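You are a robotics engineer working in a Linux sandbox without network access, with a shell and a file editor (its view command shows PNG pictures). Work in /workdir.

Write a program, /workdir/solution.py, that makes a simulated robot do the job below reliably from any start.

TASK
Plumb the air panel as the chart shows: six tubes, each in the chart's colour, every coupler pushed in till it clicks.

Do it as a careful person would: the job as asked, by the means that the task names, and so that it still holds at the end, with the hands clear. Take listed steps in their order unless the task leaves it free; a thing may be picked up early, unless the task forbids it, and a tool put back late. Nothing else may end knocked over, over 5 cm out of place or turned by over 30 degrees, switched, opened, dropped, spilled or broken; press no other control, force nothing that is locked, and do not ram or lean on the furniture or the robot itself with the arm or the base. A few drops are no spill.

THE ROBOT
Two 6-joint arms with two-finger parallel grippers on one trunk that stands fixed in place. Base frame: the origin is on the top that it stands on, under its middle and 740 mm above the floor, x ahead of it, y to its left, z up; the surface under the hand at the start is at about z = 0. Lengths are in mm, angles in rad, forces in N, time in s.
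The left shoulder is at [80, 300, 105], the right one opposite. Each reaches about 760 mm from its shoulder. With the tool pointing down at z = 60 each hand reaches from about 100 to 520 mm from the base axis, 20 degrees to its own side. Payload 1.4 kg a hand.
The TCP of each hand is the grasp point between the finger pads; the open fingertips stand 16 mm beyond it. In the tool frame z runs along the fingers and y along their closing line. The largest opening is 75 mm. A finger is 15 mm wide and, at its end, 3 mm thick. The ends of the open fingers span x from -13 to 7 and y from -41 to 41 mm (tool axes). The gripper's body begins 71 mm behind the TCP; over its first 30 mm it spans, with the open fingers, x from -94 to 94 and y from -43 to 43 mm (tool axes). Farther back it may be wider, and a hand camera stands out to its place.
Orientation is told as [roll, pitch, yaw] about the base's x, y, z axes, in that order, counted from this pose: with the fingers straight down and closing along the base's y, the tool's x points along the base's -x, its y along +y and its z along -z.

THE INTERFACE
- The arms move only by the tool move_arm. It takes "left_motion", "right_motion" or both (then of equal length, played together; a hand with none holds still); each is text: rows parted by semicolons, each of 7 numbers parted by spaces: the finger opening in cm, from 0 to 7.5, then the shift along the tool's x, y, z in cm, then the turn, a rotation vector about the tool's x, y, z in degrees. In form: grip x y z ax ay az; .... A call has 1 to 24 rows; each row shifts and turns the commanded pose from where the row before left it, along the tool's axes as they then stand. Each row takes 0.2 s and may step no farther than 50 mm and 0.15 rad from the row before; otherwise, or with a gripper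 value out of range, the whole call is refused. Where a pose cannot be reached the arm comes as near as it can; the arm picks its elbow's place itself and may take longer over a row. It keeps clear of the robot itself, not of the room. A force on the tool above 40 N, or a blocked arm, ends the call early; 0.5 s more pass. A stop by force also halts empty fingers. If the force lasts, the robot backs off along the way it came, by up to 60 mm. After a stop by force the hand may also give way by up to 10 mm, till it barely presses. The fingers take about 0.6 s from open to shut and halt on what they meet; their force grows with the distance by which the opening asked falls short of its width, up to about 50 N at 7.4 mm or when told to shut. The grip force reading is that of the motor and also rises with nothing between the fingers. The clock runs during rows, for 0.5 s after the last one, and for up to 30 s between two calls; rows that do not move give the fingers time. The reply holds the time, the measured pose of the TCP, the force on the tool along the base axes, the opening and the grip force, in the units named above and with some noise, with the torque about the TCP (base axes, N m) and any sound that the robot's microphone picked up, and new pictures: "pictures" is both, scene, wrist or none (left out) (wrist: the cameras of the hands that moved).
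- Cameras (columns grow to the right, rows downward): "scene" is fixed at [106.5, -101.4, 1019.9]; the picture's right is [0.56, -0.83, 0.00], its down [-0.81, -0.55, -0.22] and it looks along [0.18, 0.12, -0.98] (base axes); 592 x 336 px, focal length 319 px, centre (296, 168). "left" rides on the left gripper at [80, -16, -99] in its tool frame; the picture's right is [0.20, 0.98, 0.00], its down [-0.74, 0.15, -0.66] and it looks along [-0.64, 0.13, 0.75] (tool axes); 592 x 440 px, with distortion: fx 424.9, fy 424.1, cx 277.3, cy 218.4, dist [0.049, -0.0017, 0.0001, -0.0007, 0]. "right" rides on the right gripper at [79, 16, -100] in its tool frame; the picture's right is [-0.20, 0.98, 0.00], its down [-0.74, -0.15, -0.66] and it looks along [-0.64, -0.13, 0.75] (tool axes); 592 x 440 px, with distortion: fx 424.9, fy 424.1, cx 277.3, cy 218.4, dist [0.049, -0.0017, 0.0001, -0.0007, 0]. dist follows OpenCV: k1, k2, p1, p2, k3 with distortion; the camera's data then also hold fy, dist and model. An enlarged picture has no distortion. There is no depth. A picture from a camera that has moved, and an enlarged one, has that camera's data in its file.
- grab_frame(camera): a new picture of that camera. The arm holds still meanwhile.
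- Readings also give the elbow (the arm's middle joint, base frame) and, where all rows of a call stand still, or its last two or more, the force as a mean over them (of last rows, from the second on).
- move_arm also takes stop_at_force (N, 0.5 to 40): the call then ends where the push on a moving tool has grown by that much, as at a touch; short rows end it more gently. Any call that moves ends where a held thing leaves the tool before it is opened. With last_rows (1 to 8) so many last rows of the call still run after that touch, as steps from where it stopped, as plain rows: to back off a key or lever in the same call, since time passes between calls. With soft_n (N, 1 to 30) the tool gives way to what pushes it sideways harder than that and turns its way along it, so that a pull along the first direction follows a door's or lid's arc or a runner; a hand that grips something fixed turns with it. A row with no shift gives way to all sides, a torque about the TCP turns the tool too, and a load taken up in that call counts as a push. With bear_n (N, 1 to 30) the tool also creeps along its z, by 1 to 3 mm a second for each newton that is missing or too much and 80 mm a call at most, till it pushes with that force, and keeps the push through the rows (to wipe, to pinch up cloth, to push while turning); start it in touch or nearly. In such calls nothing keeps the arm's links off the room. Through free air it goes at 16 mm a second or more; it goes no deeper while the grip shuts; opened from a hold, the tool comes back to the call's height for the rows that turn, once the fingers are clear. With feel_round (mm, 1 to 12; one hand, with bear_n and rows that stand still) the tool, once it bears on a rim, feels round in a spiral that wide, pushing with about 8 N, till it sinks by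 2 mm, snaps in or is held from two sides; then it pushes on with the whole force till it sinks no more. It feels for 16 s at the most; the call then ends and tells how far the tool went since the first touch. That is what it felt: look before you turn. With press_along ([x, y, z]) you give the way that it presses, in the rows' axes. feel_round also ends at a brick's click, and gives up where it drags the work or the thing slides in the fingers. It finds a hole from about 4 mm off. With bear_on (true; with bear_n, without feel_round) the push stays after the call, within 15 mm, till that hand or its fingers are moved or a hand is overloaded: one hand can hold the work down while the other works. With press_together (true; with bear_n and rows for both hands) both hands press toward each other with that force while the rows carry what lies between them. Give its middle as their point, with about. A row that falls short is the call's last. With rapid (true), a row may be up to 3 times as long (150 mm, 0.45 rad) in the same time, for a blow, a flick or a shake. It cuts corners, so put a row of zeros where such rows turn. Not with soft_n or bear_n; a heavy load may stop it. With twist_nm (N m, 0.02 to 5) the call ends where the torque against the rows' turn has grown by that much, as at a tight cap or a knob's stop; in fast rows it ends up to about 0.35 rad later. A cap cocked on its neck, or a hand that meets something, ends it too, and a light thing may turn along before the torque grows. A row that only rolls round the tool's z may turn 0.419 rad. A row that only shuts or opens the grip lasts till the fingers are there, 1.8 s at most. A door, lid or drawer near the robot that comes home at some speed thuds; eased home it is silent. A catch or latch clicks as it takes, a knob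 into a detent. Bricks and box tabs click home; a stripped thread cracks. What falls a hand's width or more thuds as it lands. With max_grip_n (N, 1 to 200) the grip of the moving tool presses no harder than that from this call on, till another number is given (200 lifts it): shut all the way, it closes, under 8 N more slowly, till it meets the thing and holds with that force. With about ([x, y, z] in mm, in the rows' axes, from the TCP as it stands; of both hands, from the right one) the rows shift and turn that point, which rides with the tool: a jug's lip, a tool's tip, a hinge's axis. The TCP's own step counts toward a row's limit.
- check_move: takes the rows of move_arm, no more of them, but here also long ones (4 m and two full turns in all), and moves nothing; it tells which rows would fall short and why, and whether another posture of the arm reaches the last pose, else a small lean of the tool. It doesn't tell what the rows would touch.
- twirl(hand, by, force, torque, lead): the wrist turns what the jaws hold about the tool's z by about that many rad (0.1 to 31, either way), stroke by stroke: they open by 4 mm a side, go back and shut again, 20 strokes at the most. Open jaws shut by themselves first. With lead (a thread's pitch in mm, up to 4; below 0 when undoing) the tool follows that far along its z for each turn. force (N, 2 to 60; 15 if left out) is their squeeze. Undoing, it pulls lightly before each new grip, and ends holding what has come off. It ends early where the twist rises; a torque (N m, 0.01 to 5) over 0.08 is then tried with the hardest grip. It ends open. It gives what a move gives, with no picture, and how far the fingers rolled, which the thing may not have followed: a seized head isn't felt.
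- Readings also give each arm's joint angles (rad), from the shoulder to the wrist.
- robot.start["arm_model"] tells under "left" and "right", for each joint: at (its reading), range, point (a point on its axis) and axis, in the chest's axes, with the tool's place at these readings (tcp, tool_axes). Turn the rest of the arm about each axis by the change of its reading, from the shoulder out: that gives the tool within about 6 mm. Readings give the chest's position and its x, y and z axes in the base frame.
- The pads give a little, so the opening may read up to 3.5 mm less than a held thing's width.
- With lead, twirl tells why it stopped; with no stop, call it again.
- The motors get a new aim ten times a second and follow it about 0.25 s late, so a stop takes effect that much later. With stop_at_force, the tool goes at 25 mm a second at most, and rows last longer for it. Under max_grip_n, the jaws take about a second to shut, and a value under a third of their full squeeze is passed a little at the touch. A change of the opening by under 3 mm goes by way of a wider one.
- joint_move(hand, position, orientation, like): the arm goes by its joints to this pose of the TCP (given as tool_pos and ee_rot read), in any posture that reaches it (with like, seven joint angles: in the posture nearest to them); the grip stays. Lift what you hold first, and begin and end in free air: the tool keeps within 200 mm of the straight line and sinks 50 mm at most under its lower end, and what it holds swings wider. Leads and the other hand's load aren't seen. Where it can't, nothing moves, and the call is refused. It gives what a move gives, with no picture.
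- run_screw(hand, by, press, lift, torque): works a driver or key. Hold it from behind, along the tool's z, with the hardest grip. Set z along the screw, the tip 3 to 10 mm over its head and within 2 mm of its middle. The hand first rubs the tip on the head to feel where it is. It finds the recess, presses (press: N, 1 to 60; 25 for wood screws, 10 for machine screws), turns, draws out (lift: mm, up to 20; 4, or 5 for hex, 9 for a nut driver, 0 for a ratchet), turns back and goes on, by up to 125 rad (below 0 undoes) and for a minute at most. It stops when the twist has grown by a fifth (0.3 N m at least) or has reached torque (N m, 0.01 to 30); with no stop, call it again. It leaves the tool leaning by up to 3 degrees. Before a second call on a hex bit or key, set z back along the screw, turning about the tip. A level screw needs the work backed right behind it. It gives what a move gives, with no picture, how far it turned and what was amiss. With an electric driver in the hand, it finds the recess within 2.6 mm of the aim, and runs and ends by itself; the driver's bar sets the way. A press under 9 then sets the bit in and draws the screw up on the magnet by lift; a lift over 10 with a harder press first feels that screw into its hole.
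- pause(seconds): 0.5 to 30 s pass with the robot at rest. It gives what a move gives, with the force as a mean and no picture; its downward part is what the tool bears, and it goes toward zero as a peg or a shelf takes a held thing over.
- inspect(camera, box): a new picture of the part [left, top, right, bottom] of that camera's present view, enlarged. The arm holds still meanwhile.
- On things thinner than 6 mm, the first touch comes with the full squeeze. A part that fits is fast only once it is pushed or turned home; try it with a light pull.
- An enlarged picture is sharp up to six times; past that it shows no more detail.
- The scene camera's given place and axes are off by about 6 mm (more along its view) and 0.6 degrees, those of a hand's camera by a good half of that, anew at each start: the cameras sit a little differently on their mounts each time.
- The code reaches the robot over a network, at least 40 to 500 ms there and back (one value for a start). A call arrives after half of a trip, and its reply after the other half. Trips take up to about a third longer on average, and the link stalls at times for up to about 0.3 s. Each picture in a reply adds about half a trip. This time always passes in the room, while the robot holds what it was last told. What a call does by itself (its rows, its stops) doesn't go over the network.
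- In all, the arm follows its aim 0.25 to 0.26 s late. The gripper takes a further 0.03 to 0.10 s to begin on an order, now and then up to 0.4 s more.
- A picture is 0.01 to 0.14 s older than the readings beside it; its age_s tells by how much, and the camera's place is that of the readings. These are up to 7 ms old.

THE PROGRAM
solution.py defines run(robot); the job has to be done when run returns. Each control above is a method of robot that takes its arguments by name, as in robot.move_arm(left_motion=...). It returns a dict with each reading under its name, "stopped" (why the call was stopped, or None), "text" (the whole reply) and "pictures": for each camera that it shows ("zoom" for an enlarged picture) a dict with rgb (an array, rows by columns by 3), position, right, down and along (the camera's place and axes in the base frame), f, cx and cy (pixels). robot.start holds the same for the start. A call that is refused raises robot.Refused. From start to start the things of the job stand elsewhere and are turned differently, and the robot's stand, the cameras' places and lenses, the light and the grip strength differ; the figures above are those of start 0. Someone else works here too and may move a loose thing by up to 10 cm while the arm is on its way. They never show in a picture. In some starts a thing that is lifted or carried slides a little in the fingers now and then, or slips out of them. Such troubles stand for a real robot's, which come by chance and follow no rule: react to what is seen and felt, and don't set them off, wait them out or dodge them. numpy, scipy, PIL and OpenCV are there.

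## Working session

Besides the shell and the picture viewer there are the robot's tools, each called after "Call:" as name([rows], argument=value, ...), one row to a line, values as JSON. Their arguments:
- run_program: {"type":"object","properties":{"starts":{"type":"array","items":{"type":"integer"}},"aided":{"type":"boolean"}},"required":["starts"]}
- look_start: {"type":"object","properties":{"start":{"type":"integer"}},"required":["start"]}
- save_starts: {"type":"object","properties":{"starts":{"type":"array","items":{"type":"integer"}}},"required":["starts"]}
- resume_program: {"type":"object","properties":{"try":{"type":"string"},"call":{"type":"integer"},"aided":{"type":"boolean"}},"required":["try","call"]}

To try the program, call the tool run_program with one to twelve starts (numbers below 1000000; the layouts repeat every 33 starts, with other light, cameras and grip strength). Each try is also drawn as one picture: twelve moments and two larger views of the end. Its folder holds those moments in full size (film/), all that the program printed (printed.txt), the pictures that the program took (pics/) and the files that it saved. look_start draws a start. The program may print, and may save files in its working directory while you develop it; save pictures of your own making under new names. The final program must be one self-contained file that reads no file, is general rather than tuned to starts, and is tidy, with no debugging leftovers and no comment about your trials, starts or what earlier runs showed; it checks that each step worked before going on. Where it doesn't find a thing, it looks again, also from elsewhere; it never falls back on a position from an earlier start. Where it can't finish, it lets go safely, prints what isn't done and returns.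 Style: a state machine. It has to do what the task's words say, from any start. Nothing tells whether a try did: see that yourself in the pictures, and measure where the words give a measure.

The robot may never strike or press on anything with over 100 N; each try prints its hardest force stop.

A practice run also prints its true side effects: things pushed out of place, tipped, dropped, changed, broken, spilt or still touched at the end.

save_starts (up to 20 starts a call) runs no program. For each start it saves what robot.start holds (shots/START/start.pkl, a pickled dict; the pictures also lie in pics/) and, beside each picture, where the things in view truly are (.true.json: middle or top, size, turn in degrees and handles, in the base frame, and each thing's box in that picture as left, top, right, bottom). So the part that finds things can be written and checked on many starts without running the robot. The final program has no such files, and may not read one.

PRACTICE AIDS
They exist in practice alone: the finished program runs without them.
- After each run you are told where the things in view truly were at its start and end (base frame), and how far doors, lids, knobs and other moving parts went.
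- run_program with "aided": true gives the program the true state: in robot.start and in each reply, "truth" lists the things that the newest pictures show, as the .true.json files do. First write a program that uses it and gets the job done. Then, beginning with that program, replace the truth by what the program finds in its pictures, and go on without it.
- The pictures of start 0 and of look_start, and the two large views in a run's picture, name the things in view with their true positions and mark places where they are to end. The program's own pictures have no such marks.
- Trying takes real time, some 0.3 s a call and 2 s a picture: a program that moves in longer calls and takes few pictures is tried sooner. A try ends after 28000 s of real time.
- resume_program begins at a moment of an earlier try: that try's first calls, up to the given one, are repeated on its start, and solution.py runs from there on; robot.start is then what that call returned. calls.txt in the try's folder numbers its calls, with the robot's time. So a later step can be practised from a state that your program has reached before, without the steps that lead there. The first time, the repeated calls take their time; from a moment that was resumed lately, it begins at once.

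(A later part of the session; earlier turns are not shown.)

```bash
cd /workdir && sed -n 900,1352p plumb.py
```

```text
            shares = [share for share in product(*choices) if not set(share[0]) & set(share[1])]
            for tube, ends in zip(tubes, min(shares, key=lambda share: sum(map(self.mismatch, tubes, share)))):
                for end in ends:
                    end.tube = tube
                    self.loose.append(end)
        return sum(c.score > 0.55 for c in self.loose) + len(self.plugged) == 12

    def ends_of(self, tube):
        """A tube's loose couplers, from left to right as seen along them."""
        ends = [c for c in self.loose if c.tube == tube]
        left = sum((c.pose[1][:2, 1] for c in ends), np.array([0, 0.5]))
        return sorted(ends, key=lambda c: -c.place @ left)

    def lie_under(self, port):
        """The loose couplers that a coupler in this port would stand over."""
        x, y, _ = port_places(self.panel)[port]
        return [c for c in self.loose if c.place[0] > x - 62 and abs(c.place[1] - y) < 22]

    def tube_height(self, colour, places):
        """How high a tube of this colour would be at these places: plugged ones hang from their ports."""
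        z = np.full(len(places), 9.0)
        for tube in CHART:
            if tube.colour == colour and len(self.open_ports(tube)) < 2:
                left, right = port_places(self.panel)[list(tube.ports), 1]
                under = (places[:, 1] < left + 40) & (places[:, 1] > right - 40)
                z[under] = np.interp(self.panel[0] - places[under, 0], [40, 90, 160], [PORT_Z, 32, 9])
        return z

    def free_bits(self, coupler, anchors):
        """Looks for bits of a coupler's tube: first those that lie free, near it and far from a plugged end."""
        views = [hand.view(picture) for pose in LOOKOUTS + SPARE_LOOKOUTS for hand, picture in self.look_around(pose)]
        face, y = self.panel[0], coupler.place[1]
        clouds = tube_points(views, np.stack(np.mgrid[face - 240:face - 45:3, y - 230:y + 230:3, 3:46:3], -1))
        places = clouds[coupler.colour][:, :2]
        places = places[np.unique(places // 7, axis=0, return_index=True)[1]]
        way = way_along(places, coupler.place)
        costs = way / (200 if coupler.score else 2000) + (way < 40)
        for anchor in anchors:
            costs += np.maximum(260 - way_along(places, anchor), 0) / 150
        bits = {bit_of_tube(clouds, coupler.colour, place): cost for place, cost in zip(places, costs) if cost < 3}
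        return sorted(filter(None, bits), key=lambda bit: bits[bit] + 2 * bit.clutter)

    def take_on(self, port, coupler):
        """Sets the next piece of work."""
        self.port, self.target, self.berth, self.landing, self.slid = port, coupler, (0, 0), 0.0, 0.0
        self.fresh = self.checked = self.retaken = False
        self.tries[port] += 1
        self.misses[port] += 1

    def pick_grip(self, choices=(WORK_GRIPS[:3], WORK_GRIPS[3:], SHIFT_GRIPS)):
        """Sets the best hand and grip for the chosen coupler, and tells whether there is any."""
        hands = sorted(self.hands.values(), key=lambda hand: hand.side != self.target.tube.side)
        for grips in choices:
            for hand, other in (hands, hands[::-1]):
                for grip in grips:
                    if self.within_reach(hand, *self.grip_pose(grip)):
                        self.park([other])
                        if self.can_work_at(hand, *self.grip_pose(grip)):
                            self.hand, self.grip = hand, grip
                            return True
        return False

    def pick_berth(self, view):
        """Sets where the fingers come down, and where they open."""
        around = Surroundings(view, self.target, self.tube_height)
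        berths = (berth for berth in around.berths(self.panel[0], self.failed[self.port])[:6]
                  if not any(berth) or self.can_work_at(self.hand, *self.grip_pose(self.grip, berth)))
        self.berth = next(berths, (0, 0))
        self.landing = around.landing(self.berth)

    def hover(self, aside):
        """Looks at the chosen coupler from close by: the view and what may be that coupler."""
        hand, target, (p, R) = self.hand, self.target, self.grip_pose(self.grip)
        p = at_height(p + turn((target.heading + self.grip[1]) * UP) @ [60 * self.grip[0], aside, 0], TRAVEL_Z - 6)
        if aside and not self.can_work_at(hand, p, R):
            return None, []
        self.go(*self.way_to(hand, p, R), pictures='wrist')
        view = hand.view(self.picture(hand))
        others = [c.place for c in self.loose if c.colour == target.colour and c is not target]

        def wanted(places):
            keep = self.on_table(places) & (np.linalg.norm(places - target.place, axis=1) < 90)
            return keep & np.all([np.linalg.norm(places - other, axis=1) > 14 for other in others], 0)

        found = find_couplers(view, target.colour, wanted)
        found.append(fit_lying(view, target.colour, target.place, [target.heading]))
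        return view, [c for c in found if c and wanted(c.place[None])[0] and self.is_loose(view, c)]

    def close_in(self):
        """Comes down at the berth with shut fingers, so that no tube gets between them, pushes its way over the
        target, opens, goes down and shuts. Tells whether nothing held the hand up."""
        p, R = self.grip_pose(self.grip)
        berth, landing = self.grip_pose(self.grip, self.berth)[0], self.grip_pose(self.grip, (self.landing, 0))[0]
        over = 16 * UP
        sweep = [Stop(landing + over, R, 12)] if any(self.berth) else []
        self.go(Stop(berth + over - 30 * R[:, 2], R), Stop(berth + over, R, 20), *sweep)
        if self.settle(landing + over, R, 2.0, UP) > 8:
            return False
        slide = [Stop(landing + 3 * UP, R, 10), Stop(p + 3 * UP, R, 12)] if self.landing else []
        slant = abs(np.sin(self.grip[1]))
        self.go(Stop(opening=OPENING + 20 * slant, wait=1), *slide, Stop(p, R, 10, wait=1), Stop(opening=0, wait=2))
        return self.hand.pose()[0][2] < p[2] + 5

    # ---- the held coupler

    def holds(self):
        return 11 < self.hand.gap < 15

    def grip_pose(self, grip, offset=(0, 0)):
        """The tool's pose that takes the chosen coupler, shifted along and beside it."""
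        middle, axes = self.target.pose
        R = axes @ attitude(0, *grip)
        tips = middle + axes @ [GRIP_STATION, 0, -3.5] + turn(self.target.heading * UP) @ [*offset, 0]
        return tips - R @ FINGER_TIP, R

    def tool_pose(self, middle, axes):
        """The tool's pose that gives the held coupler this pose."""
        R = axes @ self.held[1].T
        return middle - R @ self.held[0], R

    def at_port(self, depth, offset=(0, 0), dip=0.0):
        """The tool's pose that puts the nipple's tip this deep into the port."""
        facing = turn(self.panel[2] * UP)
        axes = facing @ turn([0, dip, 0])
        return self.tool_pose(port_places(self.panel)[self.port] + facing @ [depth, *offset] - axes @ NIPPLE_TIP, axes)

    def tip_at_port(self):
        """The nipple's tip from the port's mouth: inward, sideways, upward."""
        p, R = self.hand.pose()
        tip = p + R @ (self.held[0] + self.held[1] @ NIPPLE_TIP)
        return (tip - port_places(self.panel)[self.port]) @ turn(self.panel[2] * UP)

    def slide_seen(self, view):
        """How far above its expected place the body's front edge shows between the fingers, against the panel."""
        p, R = self.hand.pose()
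        rises = np.arange(-16, 9, 0.5)
        edge = np.array([[(10, y * SIGN[self.hand.side], 7 + rise) for rise in rises] for y in (0.5, 2, 3.5)])
        body = sample(view.paint, view.project(p + (self.held[0] + edge @ self.held[1].T) @ R.T)).sum(2).mean(0)
        step = np.convolve(body, np.r_[-np.ones(6) / 6, 0, np.ones(8) / 8], 'valid')
        return rises[8 + step.argmax()] if step.max() > 0.35 else 0.0

    def pressing(self, depth, force, offset, dip):
        """The stop that presses the coupler along the port's axis with this force at this depth."""
        return Stop(*self.at_port(depth, offset, dip), 14, turn(self.panel[2] * UP) @ [force, 0, -0.2 * force])

    def push(self, offset, steps, dip):
        """Presses the coupler in by (depth, force) steps; returns what was heard."""
        return self.go(*[self.pressing(depth, force, offset, dip) for depth, force in steps], keep_aim=True)

    def push_height(self):
        """How far above the TCP the push is borne: below it at the nipple, well above it at the panel's upper edge."""
        force, torque = (self.reply[self.hand.side + name] for name in ('_wrist_force', '_torque'))
        return 1000 * torque[1] / min(force[0], -10)

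    def shake_off(self):
        """Makes sure that the hand is up and its shut fingers are empty; a caught tube drops as they rise open."""
        hand = self.hand
        for z in (125, 160, 195):
            p, R = hand.pose()
            if hand.gap < 2 and p[2] > TRAVEL_Z - 10:
                return
            upright = turn(turn_of(attitude(0, -0.2, 0) @ R.T) / 3) @ R
            self.go(Stop(p + 3 * UP, R, opening=45, wait=1), Stop(at_height(p, z), upright, 15),
                    Stop(opening=0, wait=1))

    # ---- states

    def survey(self):
        """Finds the panel, and by its rings the errors of both arms and cameras."""
        hands, shots, guesses = self.hands.values(), [], []
        for count, pose in enumerate(SURVEY_POSES + LOOKOUTS + SPARE_SURVEY_POSES, 1):
            shift = self.panel[1] if guesses and pose not in LOOKOUTS else 0
            for hand, picture in self.look_around(pose, np.array([0, shift, 0])):
                view = hand.view(picture)
                rings = find_rings(view)
                shots.append(Shot(hand, self.reply, view, rings))
                named, guess = name_rings(view, rings)
                if named:
                    guesses.append(guess)
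                    self.panel = np.median(guesses, axis=0)
            self.note_rings(shots, lambda shot: name_rings(shot.view, shot.rings, self.panel)[0])
            if count >= len(SURVEY_POSES + LOOKOUTS) and all(len(hand.sightings) >= 12 for hand in hands):
                break
        if any(len(hand.sightings) < 6 for hand in hands):
            print('The panel was not found.')
            return self.finish
        for hand in hands:
            views = [shot.view for shot in shots if shot.hand is hand]
            hand.fingers, tip = find_fingers(views)
            hand.tip_slopes = views[0].slopes(tip)
        self.recalibrate()
        self.note_rings(shots, lambda shot: match_rings(shot.view, shot.rings, self.panel, 15))
        self.recalibrate()
        self.note_rings(shots, lambda shot: match_rings(shot.view, shot.rings, self.panel, 8))
        complete = self.take_stock(self.couplers_in(shot.view for shot in shots[2 * len(SURVEY_POSES):]))
        return self.choose if complete else self.scan

    def scan(self):
        """Looks the table over for the loose couplers, from more places while some are missing."""
        sightings = []
        for count, pose in enumerate(LOOKOUTS + SPARE_LOOKOUTS, 1):
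            sightings += self.couplers_in(hand.view(picture) for hand, picture in self.look_around(pose))
            if count >= len(LOOKOUTS) and self.take_stock(sightings):
                break
        return self.choose

    def check_ports(self):
        """Looks at the panel from above. An empty port is open again; a coupler that is not home is taken anew."""
        origin, facing = at_height(self.panel, 0), turn(self.panel[2] * UP)
        views = [hand.view(picture) for pose in PORT_LOOKOUTS for hand, picture in self.look_around(pose, origin)]
        least = SEATED_DEPTH if self.doubt else LOOSE_DEPTH
        self.checked, self.doubt, hanging = True, False, []
        for tube in CHART:
            for port, mouth in zip(tube.ports, port_places(self.panel)[list(tube.ports)]):
                depth = depth_in_port(views, tube.colour, mouth, facing)
                if depth is not None and depth < (0 if port in self.reseated else least):
                    self.plugged.discard(port)
                if depth is not None and depth > -2 and port not in self.plugged and self.tries[port] < MOST_TRIES:
                    place = mouth + facing @ ([depth, 0, 0] - NIPPLE_TIP)
                    hanging.append((port, Coupler(tube.colour, place[:2], self.panel[2], raised=PORT_Z - 8, tube=tube)))
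        if not hanging:
            return self.scan if len(self.plugged) < 12 else self.finish
        self.take_on(*hanging[0])
        self.reseated.add(self.port)
        self.hand, self.grip = self.hands[self.target.tube.side], WORK_GRIPS[0]
        self.park([other for other in self.hands.values() if other is not self.hand])
        p, R = self.grip_pose(self.grip)
        self.go(*self.way_to(self.hand, at_height(p, TRAVEL_Z + 10), R))
        return self.grasp

    def choose(self):
        """Picks the next coupler and its port. A begun tube comes first, then the inner ones, so that finished loops
        cover few loose couplers."""
        if self.reply['time'] > MOST_SECONDS:
            return self.finish
        if self.doubt:
            return self.check_ports
        options = []
        for tube in CHART:
            ports, ends = self.open_ports(tube), self.ends_of(tube)
            ys = port_places(self.panel)[ports, 1]
            if len(ends) < len(ports):
                ports = [ports[np.abs(ys - end.place[1]).argmin()] for end in ends]
            for i, (coupler, port) in enumerate(zip(ends, ports)):
                cost = 8 * len(ys) + 7 * tube.layer + 3 * self.tries[port] + 4 * (coupler.score < 0.5)
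                cost += 20 * max(max(end.clutter for end in ends) - 0.08, 0)
                cost += 30 * any(other is not coupler for other in self.lie_under(port))
                if len(ends) == 2:      # the first end should draw the loop open, not taut, nor shove the other ahead
                    x, y = ends[1 - i].place
                    cost += abs((ys[i] - y) * (1 - 2 * i) - 180) / 300 + max(x - coupler.place[0] - 35, 0) / 20
                if self.tries[port] < MOST_TRIES:
                    options.append((cost, port, coupler))
        if options:
            self.take_on(*min(options, key=lambda option: option[0])[1:])
            return self.tug if self.misses[self.port] > MOST_MISSES else self.approach
        if not (self.checked and self.fresh):
            return self.check_ports
        for tube in CHART:
            for port in self.open_ports(tube):
                if self.tries[port] < MOST_TRIES and self.tugs[tube] < MOST_TUGS:
                    middle = port_places(self.panel)[list(tube.ports), :2].mean(0)
                    self.take_on(port, Coupler(tube.colour, middle, 0.0, tube=tube))
                    return self.tug
        return self.finish

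    def tug(self):
        """Draws a coupler that cannot be found or taken out of its place, by the nearest free bit of its tube."""
        coupler, tube = self.target, self.target.tube
        self.misses[self.port] = 0
        self.tugs[tube] += 1
        if self.tugs[tube] > MOST_TUGS:
            return self.choose
        anchors = [port_places(self.panel)[port, :2] - [20, 0] for port in tube.ports if port in self.plugged]
        spots = 70 * np.array([turn(angle * UP)[:2, 0] for angle in np.linspace(0, 2 * np.pi, 24, endpoint=False)])

        def merit(spot):
            taut = sum(max(np.linalg.norm(spot - anchor) - max(np.linalg.norm(self.target.place - anchor), 160), 0)
                       for anchor in anchors)
            return np.linalg.norm(spot - coupler.place) - abs(self.panel[0] - 180 - spot[0]) / 2 - 2 * taut

        for self.target in self.free_bits(coupler, anchors)[:10]:
            self.target.tube = tube
            if self.pick_grip(TUG_GRIPS):
                p, R = self.grip_pose(self.grip)
                pull = np.r_[max(self.target.place + spots, key=merit) - self.target.place, 8]
                self.go(*self.way_to(self.hand, at_height(p, TRAVEL_Z), R), Stop(p + 45 * UP, R, opening=34, wait=1),
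                        Stop(p, R, 12, wait=1), Stop(opening=0, wait=2))
                if 1.5 < self.hand.gap < 8:
                    self.go(Stop(p + 8 * UP, R), Stop(p + pull, R, 15))
                return self.let_go
        return self.scan

    def approach(self):
        """Looks at the coupler again, from the sides if something hides it, until it lies where it is expected."""
        target = self.target
        if not self.pick_grip():
            return self.tug
        for _ in range(4):
            hand = self.hand
            view, found = self.hover(0)
            for aside in (45, -45):
                if all(c.score < 0.6 for c in found):
                    found += self.hover(aside * SIGN[hand.side])[1]
            if not found:
                break
            seen = max(found, key=lambda c: c.score - np.linalg.norm(c.place - target.place) / 100
                       - abs(wrap(c.heading - target.heading)) / 10)
            shifted = np.linalg.norm(seen.place - target.place) > 15
            turned = abs(wrap(seen.heading - target.heading)) > 0.3
            target.place, target.heading, target.dip = seen.place, seen.heading, seen.dip * (seen.score > 0.55)
            if shifted and len(self.open_ports(target.tube)) == 2:
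                self.tries[self.port] -= 0.9 * (seen.score > 0.7)       # the tube was moved: that is no failed try
                break
            if not self.pick_grip():
                return self.tug
            if not shifted and not turned and hand is self.hand:
                self.pick_berth(view)
                return self.grasp
        return self.scan

    def grasp(self):
        """Takes the coupler and draws it out to the berth."""
        hand, (p, R), (middle, _) = self.hand, self.grip_pose(self.grip), self.target.pose
        reached = self.close_in()
        self.loose = [c for c in self.loose if c is not self.target]
        if not self.holds():
            if not reached:
                self.failed[self.port].append(self.berth)
            return self.let_go
        self.misses[self.port] = 0
        (p1, R1), flip = hand.pose(), np.pi * round(self.grip[1] / np.pi)
        self.held = (R1.T @ (middle - p1) * [1, 0, 1], attitude(0, self.grip[0], flip).T)
        if middle[2] > PORT_Z / 2:
            return self.insert
        if any(self.berth):
            self.go(Stop(p + 5 * UP, R), Stop(self.grip_pose(self.grip, self.berth)[0] + 7 * UP, R, 14))
        return self.carry if self.grip in WORK_GRIPS and self.within_reach(hand, *self.at_port(-15)) else self.lay_down

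    def carry(self):
        """Takes the coupler over the other tubes to its port and looks at both."""
        hand = self.hand
        self.go(*self.way_to(hand, *self.at_port(-33), 32), pictures='wrist')
        if not self.holds():
            return self.let_go
        if np.linalg.norm(self.tip_at_port() - [-33, 0, 0]) > 20:
            return self.lay_down
        view = hand.view(self.picture(hand))
        self.slid = self.slide_seen(view)
        hand.note(match_rings(view, find_rings(view), self.panel, 8))
        self.recalibrate()
        return self.insert

    def insert(self):
        """Feeds the nipple into the port, searching round if it meets the face; presses and rocks it till it clicks."""
        jams = 0
        for offset in [(0, -self.slid)] * int(abs(self.slid) > 2.5) + list(SEARCH):
            self.go(Stop(*self.at_port(-7, offset), 15))
            self.settle(*self.at_port(-7, offset), 1.5, np.array([1.0, 0, 0]))
            steps, on_edge = FEED, False
            for dip in DIPS:
                heard, self.seat = self.push(offset, steps, dip), (offset, dip)
                if not self.holds():
                    self.doubt = True
                    return self.let_go
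                if 'snap' in heard:
                    return self.release
                depth = self.tip_at_port()[0]
                if self.reply['stopped'] or depth < 7:
                    break
                if on_edge and dip < 0 and self.push_height() < 8 and not self.retaken:
                    return self.retake
                on_edge |= self.push_height() > 16
                steps = [(np.clip(depth, NIPPLE_LENGTH, 20), force) for force in (12, 19)]
            jams += self.tip_at_port()[0] > 11
            self.go(Stop(*self.at_port(8, offset), 10), Stop(*self.at_port(-10, offset), 10), keep_aim=True)
            if jams == 2:
                break
        return self.lay_down

    def retake(self):
        """Lets a coupler that is wedged half in right itself in the port, and takes it again, leaning farther back."""
        light = self.pressing(NIPPLE_LENGTH, 4, *self.seat)
        self.go(light, Stop(wait=1), Stop(opening=19, wait=1), Stop(light.p - [8, 0, 0], light.R, 10),
                Stop(opening=0, wait=2), keep_aim=True)
        if not self.holds():
            self.doubt = True
            return self.let_go
        (p, R), facing = self.hand.pose(), turn(self.panel[2] * UP)
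        middle = port_places(self.panel)[self.port] + facing @ ([7, 0, 0] - NIPPLE_TIP)
        self.held, self.slid, self.retaken = (R.T @ (middle - p) * [1, 0, 1], R.T @ facing), 0.0, True
        return self.insert

    def release(self):
        """Presses the latched coupler right home, eases the push off, opens and rises clear."""
        firm, light = (self.pressing(NIPPLE_LENGTH, force, *self.seat) for force in (19, 4))
        clear = Stop(at_height(light.p - [8, 0, 0], TRAVEL_Z + 10), light.R, 20)
        self.go(firm, Stop(wait=2), light, Stop(wait=1), Stop(opening=OPENING, wait=1), clear, Stop(opening=0, wait=1),
                keep_aim=True)
        self.plugged.add(self.port)
        self.shake_off()
        return self.choose

    def lay_down(self):
        """Lays the held coupler before its port, turned toward it as far as the arm allows, to be taken anew."""
        hand, port = self.hand, port_places(self.panel)[self.port]
        spots = [port[:2] + (x, y) for x in (-115, -140) for y in (0, -30, 30)]
        spots.sort(key=lambda spot: -min([np.linalg.norm(spot - c.place) for c in self.loose] + [50]))
        axis = hand.pose()[1] @ self.held[1][:, 0]
        for share in (0, 0.25, 0.5, 0.75, 1):
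            for spot in [*spots[:3], np.minimum(self.target.place, [port[0] - 90, np.inf])]:
                middle, axes = lying(*spot, share * np.arctan2(axis[1], axis[0]))
                p, R = self.tool_pose(middle + UP, axes)
                if self.can_work_at(hand, p, R):
                    self.go(*self.way_to(hand, p + 12 * UP, R, 30), Stop(p, R, 8))
                    return self.let_go
        return self.let_go

    def let_go(self):
        """Opens the fingers and rises clear."""
        hand = self.hand
        p, R = hand.pose()
        self.go(Stop(p + UP, R, opening=max(OPENING, hand.gap + 8), wait=2),
                Stop(at_height(p, max(p[2], TRAVEL_Z + 10)), R, 20), Stop(opening=0, wait=1))
        self.shake_off()
        return self.check_ports if self.doubt else self.scan

    def finish(self):
        """Takes the hands back."""
        self.park(self.hands.values())
        return self.report

    def report(self):
        """Tells what is not done."""
        for tube in CHART:
            for port in self.open_ports(tube):
                print(f'Not done: the {COLOURS[tube.colour]} tube is not plugged into {PORTS[port]}.')

    def refused(self):
        """After a refused call: lets go and looks anew, or gives up if that keeps happening."""
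        self.refusals += 1
        if self.refusals > MOST_REFUSALS:
            return self.report
        return self.let_go if self.hand else self.finish


def run(robot):
    job = Job(robot)
    state = job.survey
    while state:
        try:
            state = state()
        except robot.Refused:
            state = job.refused
```

Call:
run_program(starts=[363,366,367,368,370,372,377,380,381,382], aided=true)

```text
start 363: the program ran to its end; ended at 630 s after 288 calls; force stops 0; side effects: none; picture: runs/042_start363/film.png
truly, at the start (base frame, mm): black air tube middle [247.0, 371.0, 4.0]; black coupler middle [356.0, 369.0, 7.0], turned -108.0 degrees; black coupler middle [337.0, 308.0, 7.0], turned -108.0 degrees; blue air tube middle [179.0, 155.0, 6.0]; blue coupler middle [285.0, 186.0, 7.0], turned -90.0 degrees; blue coupler middle [281.0, 122.0, 8.0], turned -90.0 degrees; yellow air tube middle [272.0, 102.0, 4.0]; yellow coupler middle [380.0, 117.0, 7.0], turned -100.0 degrees; yellow coupler middle [370.0, 54.0, 7.0], turned -99.0 degrees; blue air tube middle [226.0, -80.0, 4.0]; blue coupler middle [328.0, -41.0, 7.0], turned -86.0 degrees; blue coupler middle [333.0, -104.0, 7.0], turned -86.0 degrees; yellow air tube middle [271.0, -228.0, 7.0]; yellow coupler middle [368.0, -184.0, 7.0], turned -83.0 degrees; yellow coupler middle [376.0, -248.0, 7.0], turned -83.0 degrees; black air tube middle [201.0, -239.0, 4.0]
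truly, at the end (base frame, mm): black air tube middle [344.0, 195.0, 27.0]; black coupler middle [435.0, 300.0, 40.0], turned -90.0 degrees; black coupler middle [435.0, 90.0, 40.0], turned -90.0 degrees; blue air tube middle [338.0, 135.0, 24.0]; blue coupler middle [435.0, 220.0, 40.0], turned -90.0 degrees; blue coupler middle [435.0, 50.0, 40.0], turned -90.0 degrees; yellow air tube middle [338.0, 90.0, 21.0]; yellow coupler middle [435.0, 170.0, 40.0], turned -90.0 degrees; yellow coupler middle [435.0, 10.0, 40.0], turned -90.0 degrees; blue air tube middle [338.0, -109.0, 21.0]; blue coupler middle [435.0, -30.0, 40.0], turned -90.0 degrees; blue coupler middle [435.0, -190.0, 40.0], turned -90.0 degrees; yellow air tube middle [344.0, -134.0, 40.0]; yellow coupler middle [435.0, -70.0, 40.0], turned -90.0 degrees; yellow coupler middle [435.0, -240.0, 40.0], turned -90.0 degrees; black air tube middle [344.0, -215.0, 24.0]
RESULT plugged 12 tries [3. 1. 1. 1. 2. 1. 1. 1. 5. 1. 2. 2.] calls 288 t 629.9 cpu 56

start 366: the program ran to its end; ended at 262 s after 148 calls; force stops 0; side effects: none; picture: runs/042_start366/film.png
truly, at the start (base frame, mm): black air tube middle [302.0, 306.0, 4.0]; black coupler middle [408.0, 329.0, 7.0], turned -95.0 degrees; black coupler middle [403.0, 265.0, 7.0], turned -95.0 degrees; blue air tube middle [265.0, 168.0, 4.0]; blue coupler middle [374.0, 162.0, 7.0], turned -110.0 degrees; blue coupler middle [352.0, 102.0, 7.0], turned -110.0 degrees; yellow air tube middle [237.0, 35.0, 4.0]; yellow coupler middle [346.0, 44.0, 7.0], turned -103.0 degrees; yellow coupler middle [332.0, -19.0, 7.0], turned -103.0 degrees; blue air tube middle [279.0, -99.0, 4.0]; blue coupler middle [380.0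, -59.0, 7.0], turned -85.0 degrees; blue coupler middle [386.0, -122.0, 7.0], turned -85.0 degrees; yellow air tube middle [223.0, -254.0, 4.0]; yellow coupler middle [330.0, -234.0, 7.0], turned -97.0 degrees; yellow coupler middle [323.0, -298.0, 7.0], turned -97.0 degrees; black air tube middle [286.0, -423.0, 4.0]
truly, at the end (base frame, mm): black air tube middle [344.0, 144.0, 27.0]; black coupler middle [435.0, 250.0, 40.0], turned -90.0 degrees; black coupler middle [435.0, 40.0, 40.0], turned -90.0 degrees; blue air tube middle [338.0, 85.0, 21.0]; blue coupler middle [435.0, 170.0, 40.0], turned -90.0 degrees; blue coupler middle [434.0, 0.0, 40.0], turned -90.0 degrees; yellow air tube middle [337.0, 40.0, 23.0]; yellow coupler middle [435.0, 120.0, 40.0], turned -90.0 degrees; yellow coupler middle [435.0, -40.0, 40.0], turned -90.0 degrees; blue air tube middle [338.0, -160.0, 21.0]; blue coupler middle [435.0, -80.0, 40.0], turned -90.0 degrees; blue coupler middle [435.0, -240.0, 40.0], turned -90.0 degrees; yellow air tube middle [339.0, -205.0, 24.0]; yellow coupler middle [435.0, -120.0, 40.0], turned -90.0 degrees; yellow coupler middle [435.0, -290.0, 40.0], turned -90.0 degrees; black air tube middle [344.0, -265.0, 27.0]
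RESULT plugged 12 tries [1. 1. 1. 1. 1. 1. 1. 1. 1. 1. 1. 1.] calls 148 t 261.7 cpu 19

start 367: the program ran to its end; ended at 513 s after 284 calls; force stops 0; side effects: none; picture: runs/042_start367/film.png
truly, at the start (base frame, mm): black air tube middle [285.0, 282.0, 4.0]; black coupler middle [379.0, 335.0, 7.0], turned -77.0 degrees; black coupler middle [395.0, 273.0, 7.0], turned -76.0 degrees; blue air tube middle [237.0, 194.0, 4.0]; blue coupler middle [345.0, 220.0, 7.0], turned -92.0 degrees; blue coupler middle [338.0, 157.0, 7.0], turned -95.0 degrees; yellow air tube middle [227.0, -11.0, 4.0]; yellow coupler middle [334.0, 11.0, 7.0], turned -62.0 degrees; blue air tube middle [295.0, 23.0, 11.0]; blue coupler middle [394.0, 67.0, 7.0], turned -86.0 degrees; blue coupler middle [399.0, 3.0, 7.0], turned -86.0 degrees; yellow air tube middle [288.0, -232.0, 4.0]; yellow coupler middle [379.0, -172.0, 7.0], turned -73.0 degrees; yellow coupler middle [397.0, -233.0, 7.0], turned -73.0 degrees; black air tube middle [213.0, -304.0, 4.0]; black coupler middle [328.0, -291.0, 7.0], turned -94.0 degrees
truly, at the end (base frame, mm): black air tube middle [344.0, 195.0, 27.0]; black coupler middle [435.0, 300.0, 40.0], turned -90.0 degrees; black coupler middle [435.0, 90.0, 40.0], turned -90.0 degrees; blue air tube middle [338.0, 135.0, 23.0]; blue coupler middle [435.0, 220.0, 40.0], turned -90.0 degrees; blue coupler middle [435.0, 50.0, 40.0], turned -90.0 degrees; yellow air tube middle [338.0, 90.0, 21.0]; yellow coupler middle [435.0, 170.0, 40.0], turned -90.0 degrees; yellow coupler middle [435.0, 10.0, 40.0], turned -90.0 degrees; blue air tube middle [337.0, -112.0, 27.0]; blue coupler middle [435.0, -30.0, 40.0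], turned -90.0 degrees; blue coupler middle [435.0, -190.0, 40.0], turned -90.0 degrees; yellow air tube middle [339.0, -156.0, 21.0]; yellow coupler middle [435.0, -70.0, 40.0], turned -90.0 degrees; yellow coupler middle [435.0, -240.0, 40.0], turned -90.0 degrees; black air tube middle [343.0, -214.0, 29.0]
RESULT plugged 12 tries [3.  1.  1.  1.  1.  2.  5.1 3.  2.  2.  1.  2. ] calls 284 t 512.8 cpu 70

start 368: the program ran to its end; ended at 452 s after 237 calls; force stops 0; side effects: none; picture: runs/042_start368/film.png
truly, at the start (base frame, mm): black air tube middle [275.0, 324.0, 4.0]; black coupler middle [371.0, 377.0, 7.0], turned -78.0 degrees; black coupler middle [384.0, 315.0, 7.0], turned -78.0 degrees; blue air tube middle [178.0, 112.0, 5.0]; blue coupler middle [286.0, 132.0, 7.0], turned -97.0 degrees; blue coupler middle [276.0, 68.0, 8.0], turned -96.0 degrees; yellow air tube middle [288.0, 68.0, 4.0]; yellow coupler middle [387.0, 115.0, 7.0], turned -82.0 degrees; yellow coupler middle [396.0, 51.0, 7.0], turned -82.0 degrees; blue air tube middle [289.0, -88.0, 4.0]; blue coupler middle [396.0, -65.0, 7.0], turned -95.0 degrees; blue coupler middle [391.0, -128.0, 7.0], turned -95.0 degrees; yellow air tube middle [215.0, -236.0, 4.0]; yellow coupler middle [278.0, -148.0, 7.0], turned -53.0 degrees; yellow coupler middle [317.0, -199.0, 7.0], turned -53.0 degrees; black air tube middle [287.0, -395.0, 4.0]
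truly, at the end (base frame, mm): black air tube middle [344.0, 195.0, 26.0]; black coupler middle [435.0, 300.0, 40.0], turned -90.0 degrees; black coupler middle [435.0, 90.0, 40.0], turned -90.0 degrees; blue air tube middle [338.0, 135.0, 23.0]; blue coupler middle [434.0, 220.0, 40.0], turned -90.0 degrees; blue coupler middle [435.0, 50.0, 40.0], turned -90.0 degrees; yellow air tube middle [338.0, 90.0, 21.0]; yellow coupler middle [435.0, 170.0, 40.0], turned -90.0 degrees; yellow coupler middle [435.0, 10.0, 40.0], turned -90.0 degrees; blue air tube middle [326.0, -98.0, 16.0]; blue coupler middle [435.0, -30.0, 40.0], turned -89.0 degrees; blue coupler middle [401.0, -206.0, 10.0], turned -91.0 degrees; yellow air tube middle [339.0, -156.0, 22.0]; yellow coupler middle [435.0, -71.0, 40.0], turned -88.0 degrees; yellow coupler middle [435.0, -240.0, 40.0], turned -90.0 degrees; black air tube middle [344.0, -215.0, 25.0]
RESULT plugged 12 tries [1.  2.1 1.  1.  1.  1.  1.  1.  6.  1.  1.  1. ] calls 237 t 452.3 cpu 46

start 370: the program ran to its end; ended at 303 s after 170 calls; force stops 0; side effects: none; picture: runs/042_start370/film.png
truly, at the start (base frame, mm): black air tube middle [264.0, 231.0, 7.0]; black coupler middle [331.0, 306.0, 7.0], turned -66.0 degrees; black coupler middle [379.0, 258.0, 8.0], turned -64.0 degrees; blue air tube middle [292.0, 197.0, 4.0]; blue coupler middle [404.0, 185.0, 7.0], turned -114.0 degrees; blue coupler middle [372.0, 127.0, 7.0], turned -108.0 degrees; yellow air tube middle [275.0, -91.0, 6.0]; yellow coupler middle [374.0, -58.0, 7.0], turned -90.0 degrees; yellow coupler middle [384.0, -121.0, 7.0], turned -92.0 degrees; blue air tube middle [270.0, -125.0, 4.0]; blue coupler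 middle [376.0, -90.0, 7.0], turned -89.0 degrees; blue coupler middle [373.0, -154.0, 7.0], turned -89.0 degrees; yellow air tube middle [259.0, -230.0, 4.0]; yellow coupler middle [368.0, -234.0, 7.0], turned -109.0 degrees; black air tube middle [256.0, -347.0, 4.0]; black coupler middle [365.0, -341.0, 7.0], turned -104.0 degrees
truly, at the end (base frame, mm): black air tube middle [344.0, 145.0, 26.0]; black coupler middle [435.0, 250.0, 40.0], turned -90.0 degrees; black coupler middle [435.0, 40.0, 40.0], turned -90.0 degrees; blue air tube middle [339.0, 85.0, 23.0]; blue coupler middle [435.0, 170.0, 40.0], turned -90.0 degrees; blue coupler middle [435.0, 0.0, 40.0], turned -90.0 degrees; yellow air tube middle [338.0, 40.0, 21.0]; yellow coupler middle [435.0, 120.0, 40.0], turned -89.0 degrees; blue air tube middle [338.0, -158.0, 21.0]; blue coupler middle [435.0, -80.0, 40.0], turned -90.0 degrees; blue coupler middle [435.0, -240.0, 40.0], turned -91.0 degrees; yellow air tube middle [339.0, -205.0, 23.0]; yellow coupler middle [435.0, -290.0, 40.0], turned -90.0 degrees; black air tube middle [344.0, -264.0, 26.0]; black coupler middle [435.0, -160.0, 40.0], turned -90.0 degrees; black coupler middle [435.0, -370.0, 40.0], turned -91.0 degrees
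RESULT plugged 12 tries [1. 1. 2. 1. 1. 1. 1. 1. 1. 1. 2. 1.] calls 170 t 303.1 cpu 30

start 372: the program ran to its end; ended at 328 s after 200 calls; force stops 0; side effects: none; picture: runs/042_start372/film.png
truly, at the start (base frame, mm): black air tube middle [238.0, 340.0, 4.0]; black coupler middle [346.0, 356.0, 7.0], turned -99.0 degrees; black coupler middle [336.0, 292.0, 7.0], turned -99.0 degrees; blue air tube middle [234.0, 194.0, 4.0]; blue coupler middle [329.0, 247.0, 7.0], turned -78.0 degrees; blue coupler middle [343.0, 185.0, 7.0], turned -78.0 degrees; yellow air tube middle [253.0, 86.0, 4.0]; yellow coupler middle [360.0, 110.0, 7.0], turned -94.0 degrees; yellow coupler middle [355.0, 46.0, 7.0], turned -94.0 degrees; blue air tube middle [297.0, -12.0, 4.0]; blue coupler middle [404.0, 11.0, 7.0], turned -95.0 degrees; blue coupler middle [398.0, -53.0, 7.0], turned -95.0 degrees; yellow air tube middle [174.0, -49.0, 5.0]; yellow coupler middle [277.0, -14.0, 8.0], turned -89.0 degrees; yellow coupler middle [281.0, -78.0, 7.0], turned -89.0 degrees; black air tube middle [290.0, -287.0, 4.0]
truly, at the end (base frame, mm): black air tube middle [343.0, 244.0, 28.0]; black coupler middle [435.0, 350.0, 40.0], turned -89.0 degrees; black coupler middle [435.0, 140.0, 40.0], turned -90.0 degrees; blue air tube middle [339.0, 186.0, 21.0]; blue coupler middle [435.0, 270.0, 40.0], turned -90.0 degrees; blue coupler middle [435.0, 100.0, 40.0], turned -90.0 degrees; yellow air tube middle [337.0, 140.0, 23.0]; yellow coupler middle [435.0, 220.0, 40.0], turned -90.0 degrees; yellow coupler middle [435.0, 60.0, 40.0], turned -90.0 degrees; blue air tube middle [341.0, -76.0, 22.0]; blue coupler middle [435.0, 20.0, 40.0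], turned -90.0 degrees; blue coupler middle [435.0, -140.0, 40.0], turned -91.0 degrees; yellow air tube middle [340.0, -95.0, 24.0]; yellow coupler middle [435.0, -20.0, 40.0], turned -90.0 degrees; yellow coupler middle [435.0, -190.0, 40.0], turned -90.0 degrees; black air tube middle [344.0, -164.0, 25.0]
RESULT plugged 12 tries [1.  1.  1.  1.  3.  1.  1.  1.  1.  1.  1.1 2. ] calls 200 t 328.2 cpu 31

start 377: the program ran to its end; ended at 333 s after 188 calls; force stops 0; side effects: none; picture: runs/042_start377/film.png
truly, at the start (base frame, mm): black air tube middle [244.0, 358.0, 4.0]; black coupler middle [352.0, 344.0, 7.0], turned -115.0 degrees; black coupler middle [326.0, 285.0, 7.0], turned -115.0 degrees; blue air tube middle [192.0, 143.0, 4.0]; blue coupler middle [292.0, 186.0, 7.0], turned -84.0 degrees; blue coupler middle [299.0, 123.0, 7.0], turned -84.0 degrees; yellow air tube middle [302.0, 82.0, 4.0]; yellow coupler middle [402.0, 133.0, 7.0], turned -87.0 degrees; yellow coupler middle [406.0, 69.0, 7.0], turned -87.0 degrees; blue air tube middle [261.0, -66.0, 4.0]; blue coupler middle [366.0, -36.0, 7.0], turned -91.0 degrees; blue coupler middle [365.0, -100.0, 7.0], turned -91.0 degrees; yellow air tube middle [238.0, -253.0, 4.0]; yellow coupler middle [311.0, -173.0, 7.0], turned -59.0 degrees; yellow coupler middle [344.0, -228.0, 7.0], turned -59.0 degrees; black air tube middle [294.0, -256.0, 11.0]
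truly, at the end (base frame, mm): black air tube middle [344.0, 195.0, 27.0]; black coupler middle [435.0, 300.0, 40.0], turned -90.0 degrees; black coupler middle [435.0, 90.0, 40.0], turned -90.0 degrees; blue air tube middle [338.0, 134.0, 23.0]; blue coupler middle [433.0, 220.0, 40.0], turned -90.0 degrees; blue coupler middle [435.0, 50.0, 40.0], turned -90.0 degrees; yellow air tube middle [338.0, 83.0, 21.0]; yellow coupler middle [435.0, 170.0, 40.0], turned -90.0 degrees; yellow coupler middle [435.0, 10.0, 40.0], turned -90.0 degrees; blue air tube middle [338.0, -110.0, 21.0]; blue coupler middle [435.0, -30.0, 40.0], turned -90.0 degrees; blue coupler middle [435.0, -190.0, 40.0], turned -90.0 degrees; yellow air tube middle [338.0, -154.0, 23.0]; yellow coupler middle [435.0, -70.0, 40.0], turned -90.0 degrees; yellow coupler middle [435.0, -240.0, 40.0], turned -91.0 degrees; black air tube middle [344.0, -214.0, 31.0]
RESULT plugged 12 tries [1. 1. 1. 1. 1. 1. 1. 2. 1. 1. 3. 1.] calls 188 t 332.7 cpu 30

start 380: the program ran to its end; ended at 307 s after 177 calls; force stops 1, the hardest at 40 N; side effects: none; picture: runs/042_start380/film.png
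truly, at the start (base frame, mm): black air tube middle [275.0, 234.0, 4.0]; black coupler middle [346.0, 316.0, 7.0], turned -57.0 degrees; black coupler middle [381.0, 263.0, 7.0], turned -59.0 degrees; blue air tube middle [224.0, 144.0, 6.0]; blue coupler middle [313.0, 195.0, 7.0], turned -80.0 degrees; blue coupler middle [337.0, 144.0, 7.0], turned -77.0 degrees; yellow air tube middle [298.0, 69.0, 4.0]; yellow coupler middle [405.0, 91.0, 7.0], turned -95.0 degrees; yellow coupler middle [399.0, 28.0, 7.0], turned -95.0 degrees; blue air tube middle [282.0, -102.0, 4.0]; blue coupler middle [387.0, -71.0, 7.0], turned -90.0 degrees; blue coupler middle [387.0, -135.0, 7.0], turned -90.0 degrees; yellow air tube middle [220.0, -129.0, 6.0]; yellow coupler middle [322.0, -89.0, 7.0], turned -86.0 degrees; yellow coupler middle [326.0, -153.0, 7.0], turned -87.0 degrees; black air tube middle [293.0, -288.0, 4.0]
truly, at the end (base frame, mm): black air tube middle [344.0, 194.0, 28.0]; black coupler middle [435.0, 300.0, 40.0], turned -90.0 degrees; black coupler middle [435.0, 90.0, 40.0], turned -90.0 degrees; blue air tube middle [338.0, 134.0, 20.0]; blue coupler middle [435.0, 220.0, 40.0], turned -90.0 degrees; blue coupler middle [434.0, 50.0, 39.0], turned -90.0 degrees; yellow air tube middle [337.0, 90.0, 23.0]; yellow coupler middle [435.0, 170.0, 40.0], turned -90.0 degrees; yellow coupler middle [435.0, 10.0, 40.0], turned -90.0 degrees; blue air tube middle [340.0, -125.0, 22.0]; blue coupler middle [435.0, -30.0, 40.0], turned -90.0 degrees; blue coupler middle [435.0, -190.0, 40.0], turned -91.0 degrees; yellow air tube middle [340.0, -144.0, 24.0]; yellow coupler middle [435.0, -70.0, 40.0], turned -90.0 degrees; yellow coupler middle [435.0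, -240.0, 40.0], turned -91.0 degrees; black air tube middle [344.0, -214.0, 26.0]
RESULT plugged 12 tries [1. 2. 1. 1. 1. 1. 1. 1. 1. 1. 2. 1.] calls 177 t 307.0 cpu 25

start 381: the program ran to its end; ended at 412 s after 220 calls; force stops 0; side effects: none; picture: runs/042_start381/film.png
truly, at the start (base frame, mm): black air tube middle [185.0, 249.0, 5.0]; black coupler middle [258.0, 331.0, 7.0], turned -59.0 degrees; black coupler middle [290.0, 275.0, 8.0], turned -58.0 degrees; blue air tube middle [237.0, 226.0, 6.0]; blue coupler middle [346.0, 218.0, 7.0], turned -111.0 degrees; blue coupler middle [322.0, 159.0, 7.0], turned -111.0 degrees; yellow air tube middle [282.0, 20.0, 4.0]; yellow coupler middle [370.0, 85.0, 7.0], turned -71.0 degrees; yellow coupler middle [391.0, 25.0, 7.0], turned -71.0 degrees; blue air tube middle [283.0, -100.0, 4.0]; blue coupler middle [373.0, -38.0, 7.0], turned -72.0 degrees; blue coupler middle [392.0, -99.0, 7.0], turned -72.0 degrees; yellow air tube middle [215.0, -197.0, 4.0]; yellow coupler middle [310.0, -143.0, 7.0], turned -77.0 degrees; yellow coupler middle [324.0, -205.0, 7.0], turned -77.0 degrees; black air tube middle [190.0, -361.0, 4.0]
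truly, at the end (base frame, mm): black air tube middle [345.0, 194.0, 25.0]; black coupler middle [435.0, 300.0, 40.0], turned -90.0 degrees; black coupler middle [435.0, 90.0, 40.0], turned -90.0 degrees; blue air tube middle [338.0, 136.0, 25.0]; blue coupler middle [435.0, 220.0, 40.0], turned -90.0 degrees; blue coupler middle [435.0, 50.0, 40.0], turned -90.0 degrees; yellow air tube middle [338.0, 91.0, 21.0]; yellow coupler middle [435.0, 170.0, 40.0], turned -90.0 degrees; yellow coupler middle [435.0, 10.0, 40.0], turned -90.0 degrees; blue air tube middle [337.0, -110.0, 23.0]; blue coupler middle [435.0, -30.0, 40.0], turned -90.0 degrees; blue coupler middle [435.0, -190.0, 40.0], turned -90.0 degrees; yellow air tube middle [339.0, -154.0, 21.0]; yellow coupler middle [435.0, -70.0, 39.0], turned -90.0 degrees; yellow coupler middle [435.0, -240.0, 40.0], turned -90.0 degrees; black air tube middle [344.0, -214.0, 28.0]
RESULT plugged 12 tries [1. 1. 1. 1. 4. 1. 3. 1. 1. 3. 1. 1.] calls 220 t 411.7 cpu 47

start 382: the program ran to its end; ended at 356 s after 197 calls; force stops 0; side effects: none; picture: runs/042_start382/film.png
truly, at the start (base frame, mm): black air tube middle [241.0, 263.0, 5.0]; black coupler middle [316.0, 343.0, 7.0], turned -60.0 degrees; black coupler middle [346.0, 287.0, 7.0], turned -61.0 degrees; blue air tube middle [252.0, 205.0, 6.0]; blue coupler middle [356.0, 238.0, 8.0], turned -89.0 degrees; blue coupler middle [356.0, 175.0, 7.0], turned -89.0 degrees; yellow air tube middle [225.0, 53.0, 6.0]; yellow coupler middle [331.0, 77.0, 7.0], turned -95.0 degrees; yellow coupler middle [326.0, 13.0, 8.0], turned -94.0 degrees; blue air tube middle [303.0, -10.0, 4.0]; blue coupler middle [409.0, 18.0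, 7.0], turned -92.0 degrees; blue coupler middle [406.0, -46.0, 7.0], turned -92.0 degrees; yellow air tube middle [274.0, -168.0, 4.0]; yellow coupler middle [380.0, -140.0, 7.0], turned -93.0 degrees; yellow coupler middle [377.0, -204.0, 7.0], turned -93.0 degrees; black air tube middle [297.0, -333.0, 4.0]
truly, at the end (base frame, mm): black air tube middle [346.0, 191.0, 37.0]; black coupler middle [435.0, 300.0, 40.0], turned -89.0 degrees; black coupler middle [435.0, 90.0, 40.0], turned -90.0 degrees; blue air tube middle [352.0, 128.0, 30.0]; blue coupler middle [435.0, 220.0, 40.0], turned -89.0 degrees; blue coupler middle [435.0, 50.0, 40.0], turned -90.0 degrees; yellow air tube middle [338.0, 89.0, 21.0]; yellow coupler middle [435.0, 170.0, 40.0], turned -90.0 degrees; yellow coupler middle [434.0, 10.0, 40.0], turned -90.0 degrees; blue air tube middle [337.0, -110.0, 23.0]; blue coupler middle [435.0, -30.0, 40.0], turned -90.0 degrees; blue coupler middle [435.0, -190.0, 40.0], turned -91.0 degrees; yellow air tube middle [339.0, -154.0, 21.0]; yellow coupler middle [435.0, -70.0, 40.0], turned -90.0 degrees; yellow coupler middle [435.0, -240.0, 40.0], turned -90.0 degrees; black air tube middle [344.0, -214.0, 27.0]
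RESULT plugged 12 tries [1.  1.  2.  1.  1.  1.1 2.  1.  2.  1.  2.  1. ] calls 197 t 356.2 cpu 41
```

```bash
cd /workdir && cat brief.py; ALL=1 python3 brief.py 042_start368 | cut -c1-220 | tail -120
```

```text
import sys,re,os
# compact view of a try's log: normal couplers on one line
for run in sys.argv[1:]:
    f=f'runs/{run}/log.txt'
    if not os.path.exists(f): f=f'runs/{run}/printed.txt'
    print('=====',run); out=''
    for l in open(f):
        l=l.rstrip()
        if l.startswith('   T ') or l.startswith('   bits') or l.startswith('   port') or re.match(r'\[.*\] (choose|grasp|carry|insert|release)',l) or l.startswith('   before') or l.startswith('   push (11'): continue
        l=re.sub(r'\s+',' ',l).replace('(-0.47, 0)','').replace('[ ','[').replace(' ]',']')
        m=re.match(r' hover \[(\S+) (\S+)\] (\S+) (\S+) (\S+)(.*)',l)
        if m: l=' H%d,%d/%d(%s,%s)%s'%(float(m[1]),float(m[2]),float(m[3]),m[4],m[5],re.sub(r' ?dip -?[0-3]\b','',m[6]).replace(' ',''))
        m=re.match(r' push \(12, ([-\d., ]+)\) \[(\S+) (\S+) (\S+)\] \[.*\](.*)',l)
        if m: l=' P%s:%d,%d,%d%s'%(m[1],float(m[2]),float(m[3]),float(m[4]),m[5])
        m=re.match(r' held .* slid (.*)',l)
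        if m: l=' s'+m[1]
        m=re.match(r' grip (\(.*\)) \[(\S+) (\S+) (\S+)\] (.*)',l)
        if m: l=' G%s z%s g%s'%(m[1].replace(' ','').replace('(0,0,0)',''),m[4],m[5])
        if l.startswith('plugged'): l=' OK'
        if l.startswith(' >>'): l=l[:150]
        l=l.replace('approach ','')
        out+=l if l.startswith(' ') else '\n'+l
    # drop the plain one-go couplers
    lines=[l for l in out.split('\n') if l and not (os.environ.get('ALL') is None and re.fullmatch(r'\[\d+ t=\d+\] [A-Z12 ]+( H\S+){1,2} G\S* z\S+ g12\.\d s-?[012]\.\d P14:\S+ h\S+ snap OK',l))]
    lines=[re.sub(r'\(0\.[89]\d,0\.0\d\)|\(1\.0\d,0\.0\d\)','',l) for l in lines if not l.startswith(('panel','left','right','RESULT'))]
    txt='\n'.join(lines).replace('\nstock',' stock')
    print(re.sub(r' stock .*',lambda m:' stock'+m[0].split(' stock')[-1][:int(os.environ.get('W',0))],txt))
===== 042_start368
[0 t=0] survey stock
[7 t=12] END A H394,-132/-6 G z-0.6 g12.9 s-1.0 P14:16,0,1 h-31 snap OK
[17 t=35] 2A H402,-67/19 H402,-67/20 G z-1.2 g12.9 s-1.0 P14:16,-2,1 h-9 snap OK
[28 t=55] SIDE B H394,107/7 G z1.4 g12.9 s-1.0 P14:17,0,1 h-7 snap OK
[40 t=77] 1B H412,41/-7 G(-7,-7,0) z0.7 g12.9 s0.5 P14:16,0,1 h-20 snap OK
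[52 t=96] SIDE A H324,66/7dip4
[54 t=98] scan stock
[63 t=121] END B H320,-198/36 G z0.8 g12.9 s0.5 P14:19,-1,0 h-25 snap OK
[73 t=141] 2B H283,-146/36 G(-14,0,0) z1.5 g12.9 s-11.0 P14:-2,-3,7 h1 P14:7,-2,-1 h-8 snap OK
[89 t=168] 1A H324,68/9 G(0,7,0) z0.4 g12.9 s-0.5 P14:18,0,0 h-6 snap OK
[102 t=190] SIDE A H317,137/49(0.87,0.21) H316,141/50(0.5,0.32)dip6 H316,139/50(0.63,0.22)dip4~ G(0,28,0) z0.8 g12.9 DROP 1.0 [287. 148. 84.] 0.0 LOST 0.0
[115 t=206] let_go
[116 t=208] scan stock
[119 t=216] SIDE A H308,184/67 G z0.4 g12.9 s-0.5 P14:18,0,0 h19 snap OK
[128 t=237] X H375,-338/15(0.92,0.0) G z-0.8 g12.9 DROP 1.8 [377. -153. 86.] 0.0 LOST 0.0
[135 t=248] let_go
[136 t=250] scan stock
[139 t=257] IN H392,-389/-44(0.94,0.0) G z-0.7 g12.9 s0.0 P14:15,0,1 h-10 snap OK
[149 t=278] X H425,-143/43(-0.6,-0.4) G(-7,7,0) z0.5 g0.0
[155 t=284] let_go
[156 t=287] scan stock
[159 t=293] X H398,-126/46(0.74,0.0)(-0.6,0)dip8 G z0.8 g12.9 s2.5 P14:27,0,9 h9 P19:28,-1,7 h20 P19, -0.14:28,-1,6 h1
[169 t=311] retake LOST 0.0
[170 t=314] let_go
[171 t=317] check_ports
[173 t=321] scan stock
[176 t=329] P H393,309/12(0.91,0.0) G z-0.5 g12.9 s-0.5 P14:15,0,0 h-2 snap OK
[185 t=348] OUT H369,315/59 H369,317/62(0.93,0.0) G z-0.6 g12.9 s0.5 P14:16,0,0 h-10 snap OK
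[196 t=369] X
[196 t=369] tug >> call 209 heard: pop
[209 t=394] let_go TUG [383. -139.] 38 z6 0.12  r gap 3.8 to [315. -184. 33.]
[210 t=396] check_ports
[212 t=400] scan stock
[215 t=407] X H355,-152/45(0.82,0.0) G z-0.4 g12.9 DROP 1.7 [368. -131. 84.] 0.0 LOST 0.0
[221 t=418] let_go
[222 t=420] scan stock
[225 t=426] X H383,-136/44(0.9,0.0)(-0.47,0.4)dip6 G z-0. g12.9 s1.0 P14:14,-1,0 h-5 snap OK
[234 t=445] check_ports
[236 t=449] finish
[237 t=452] report
```

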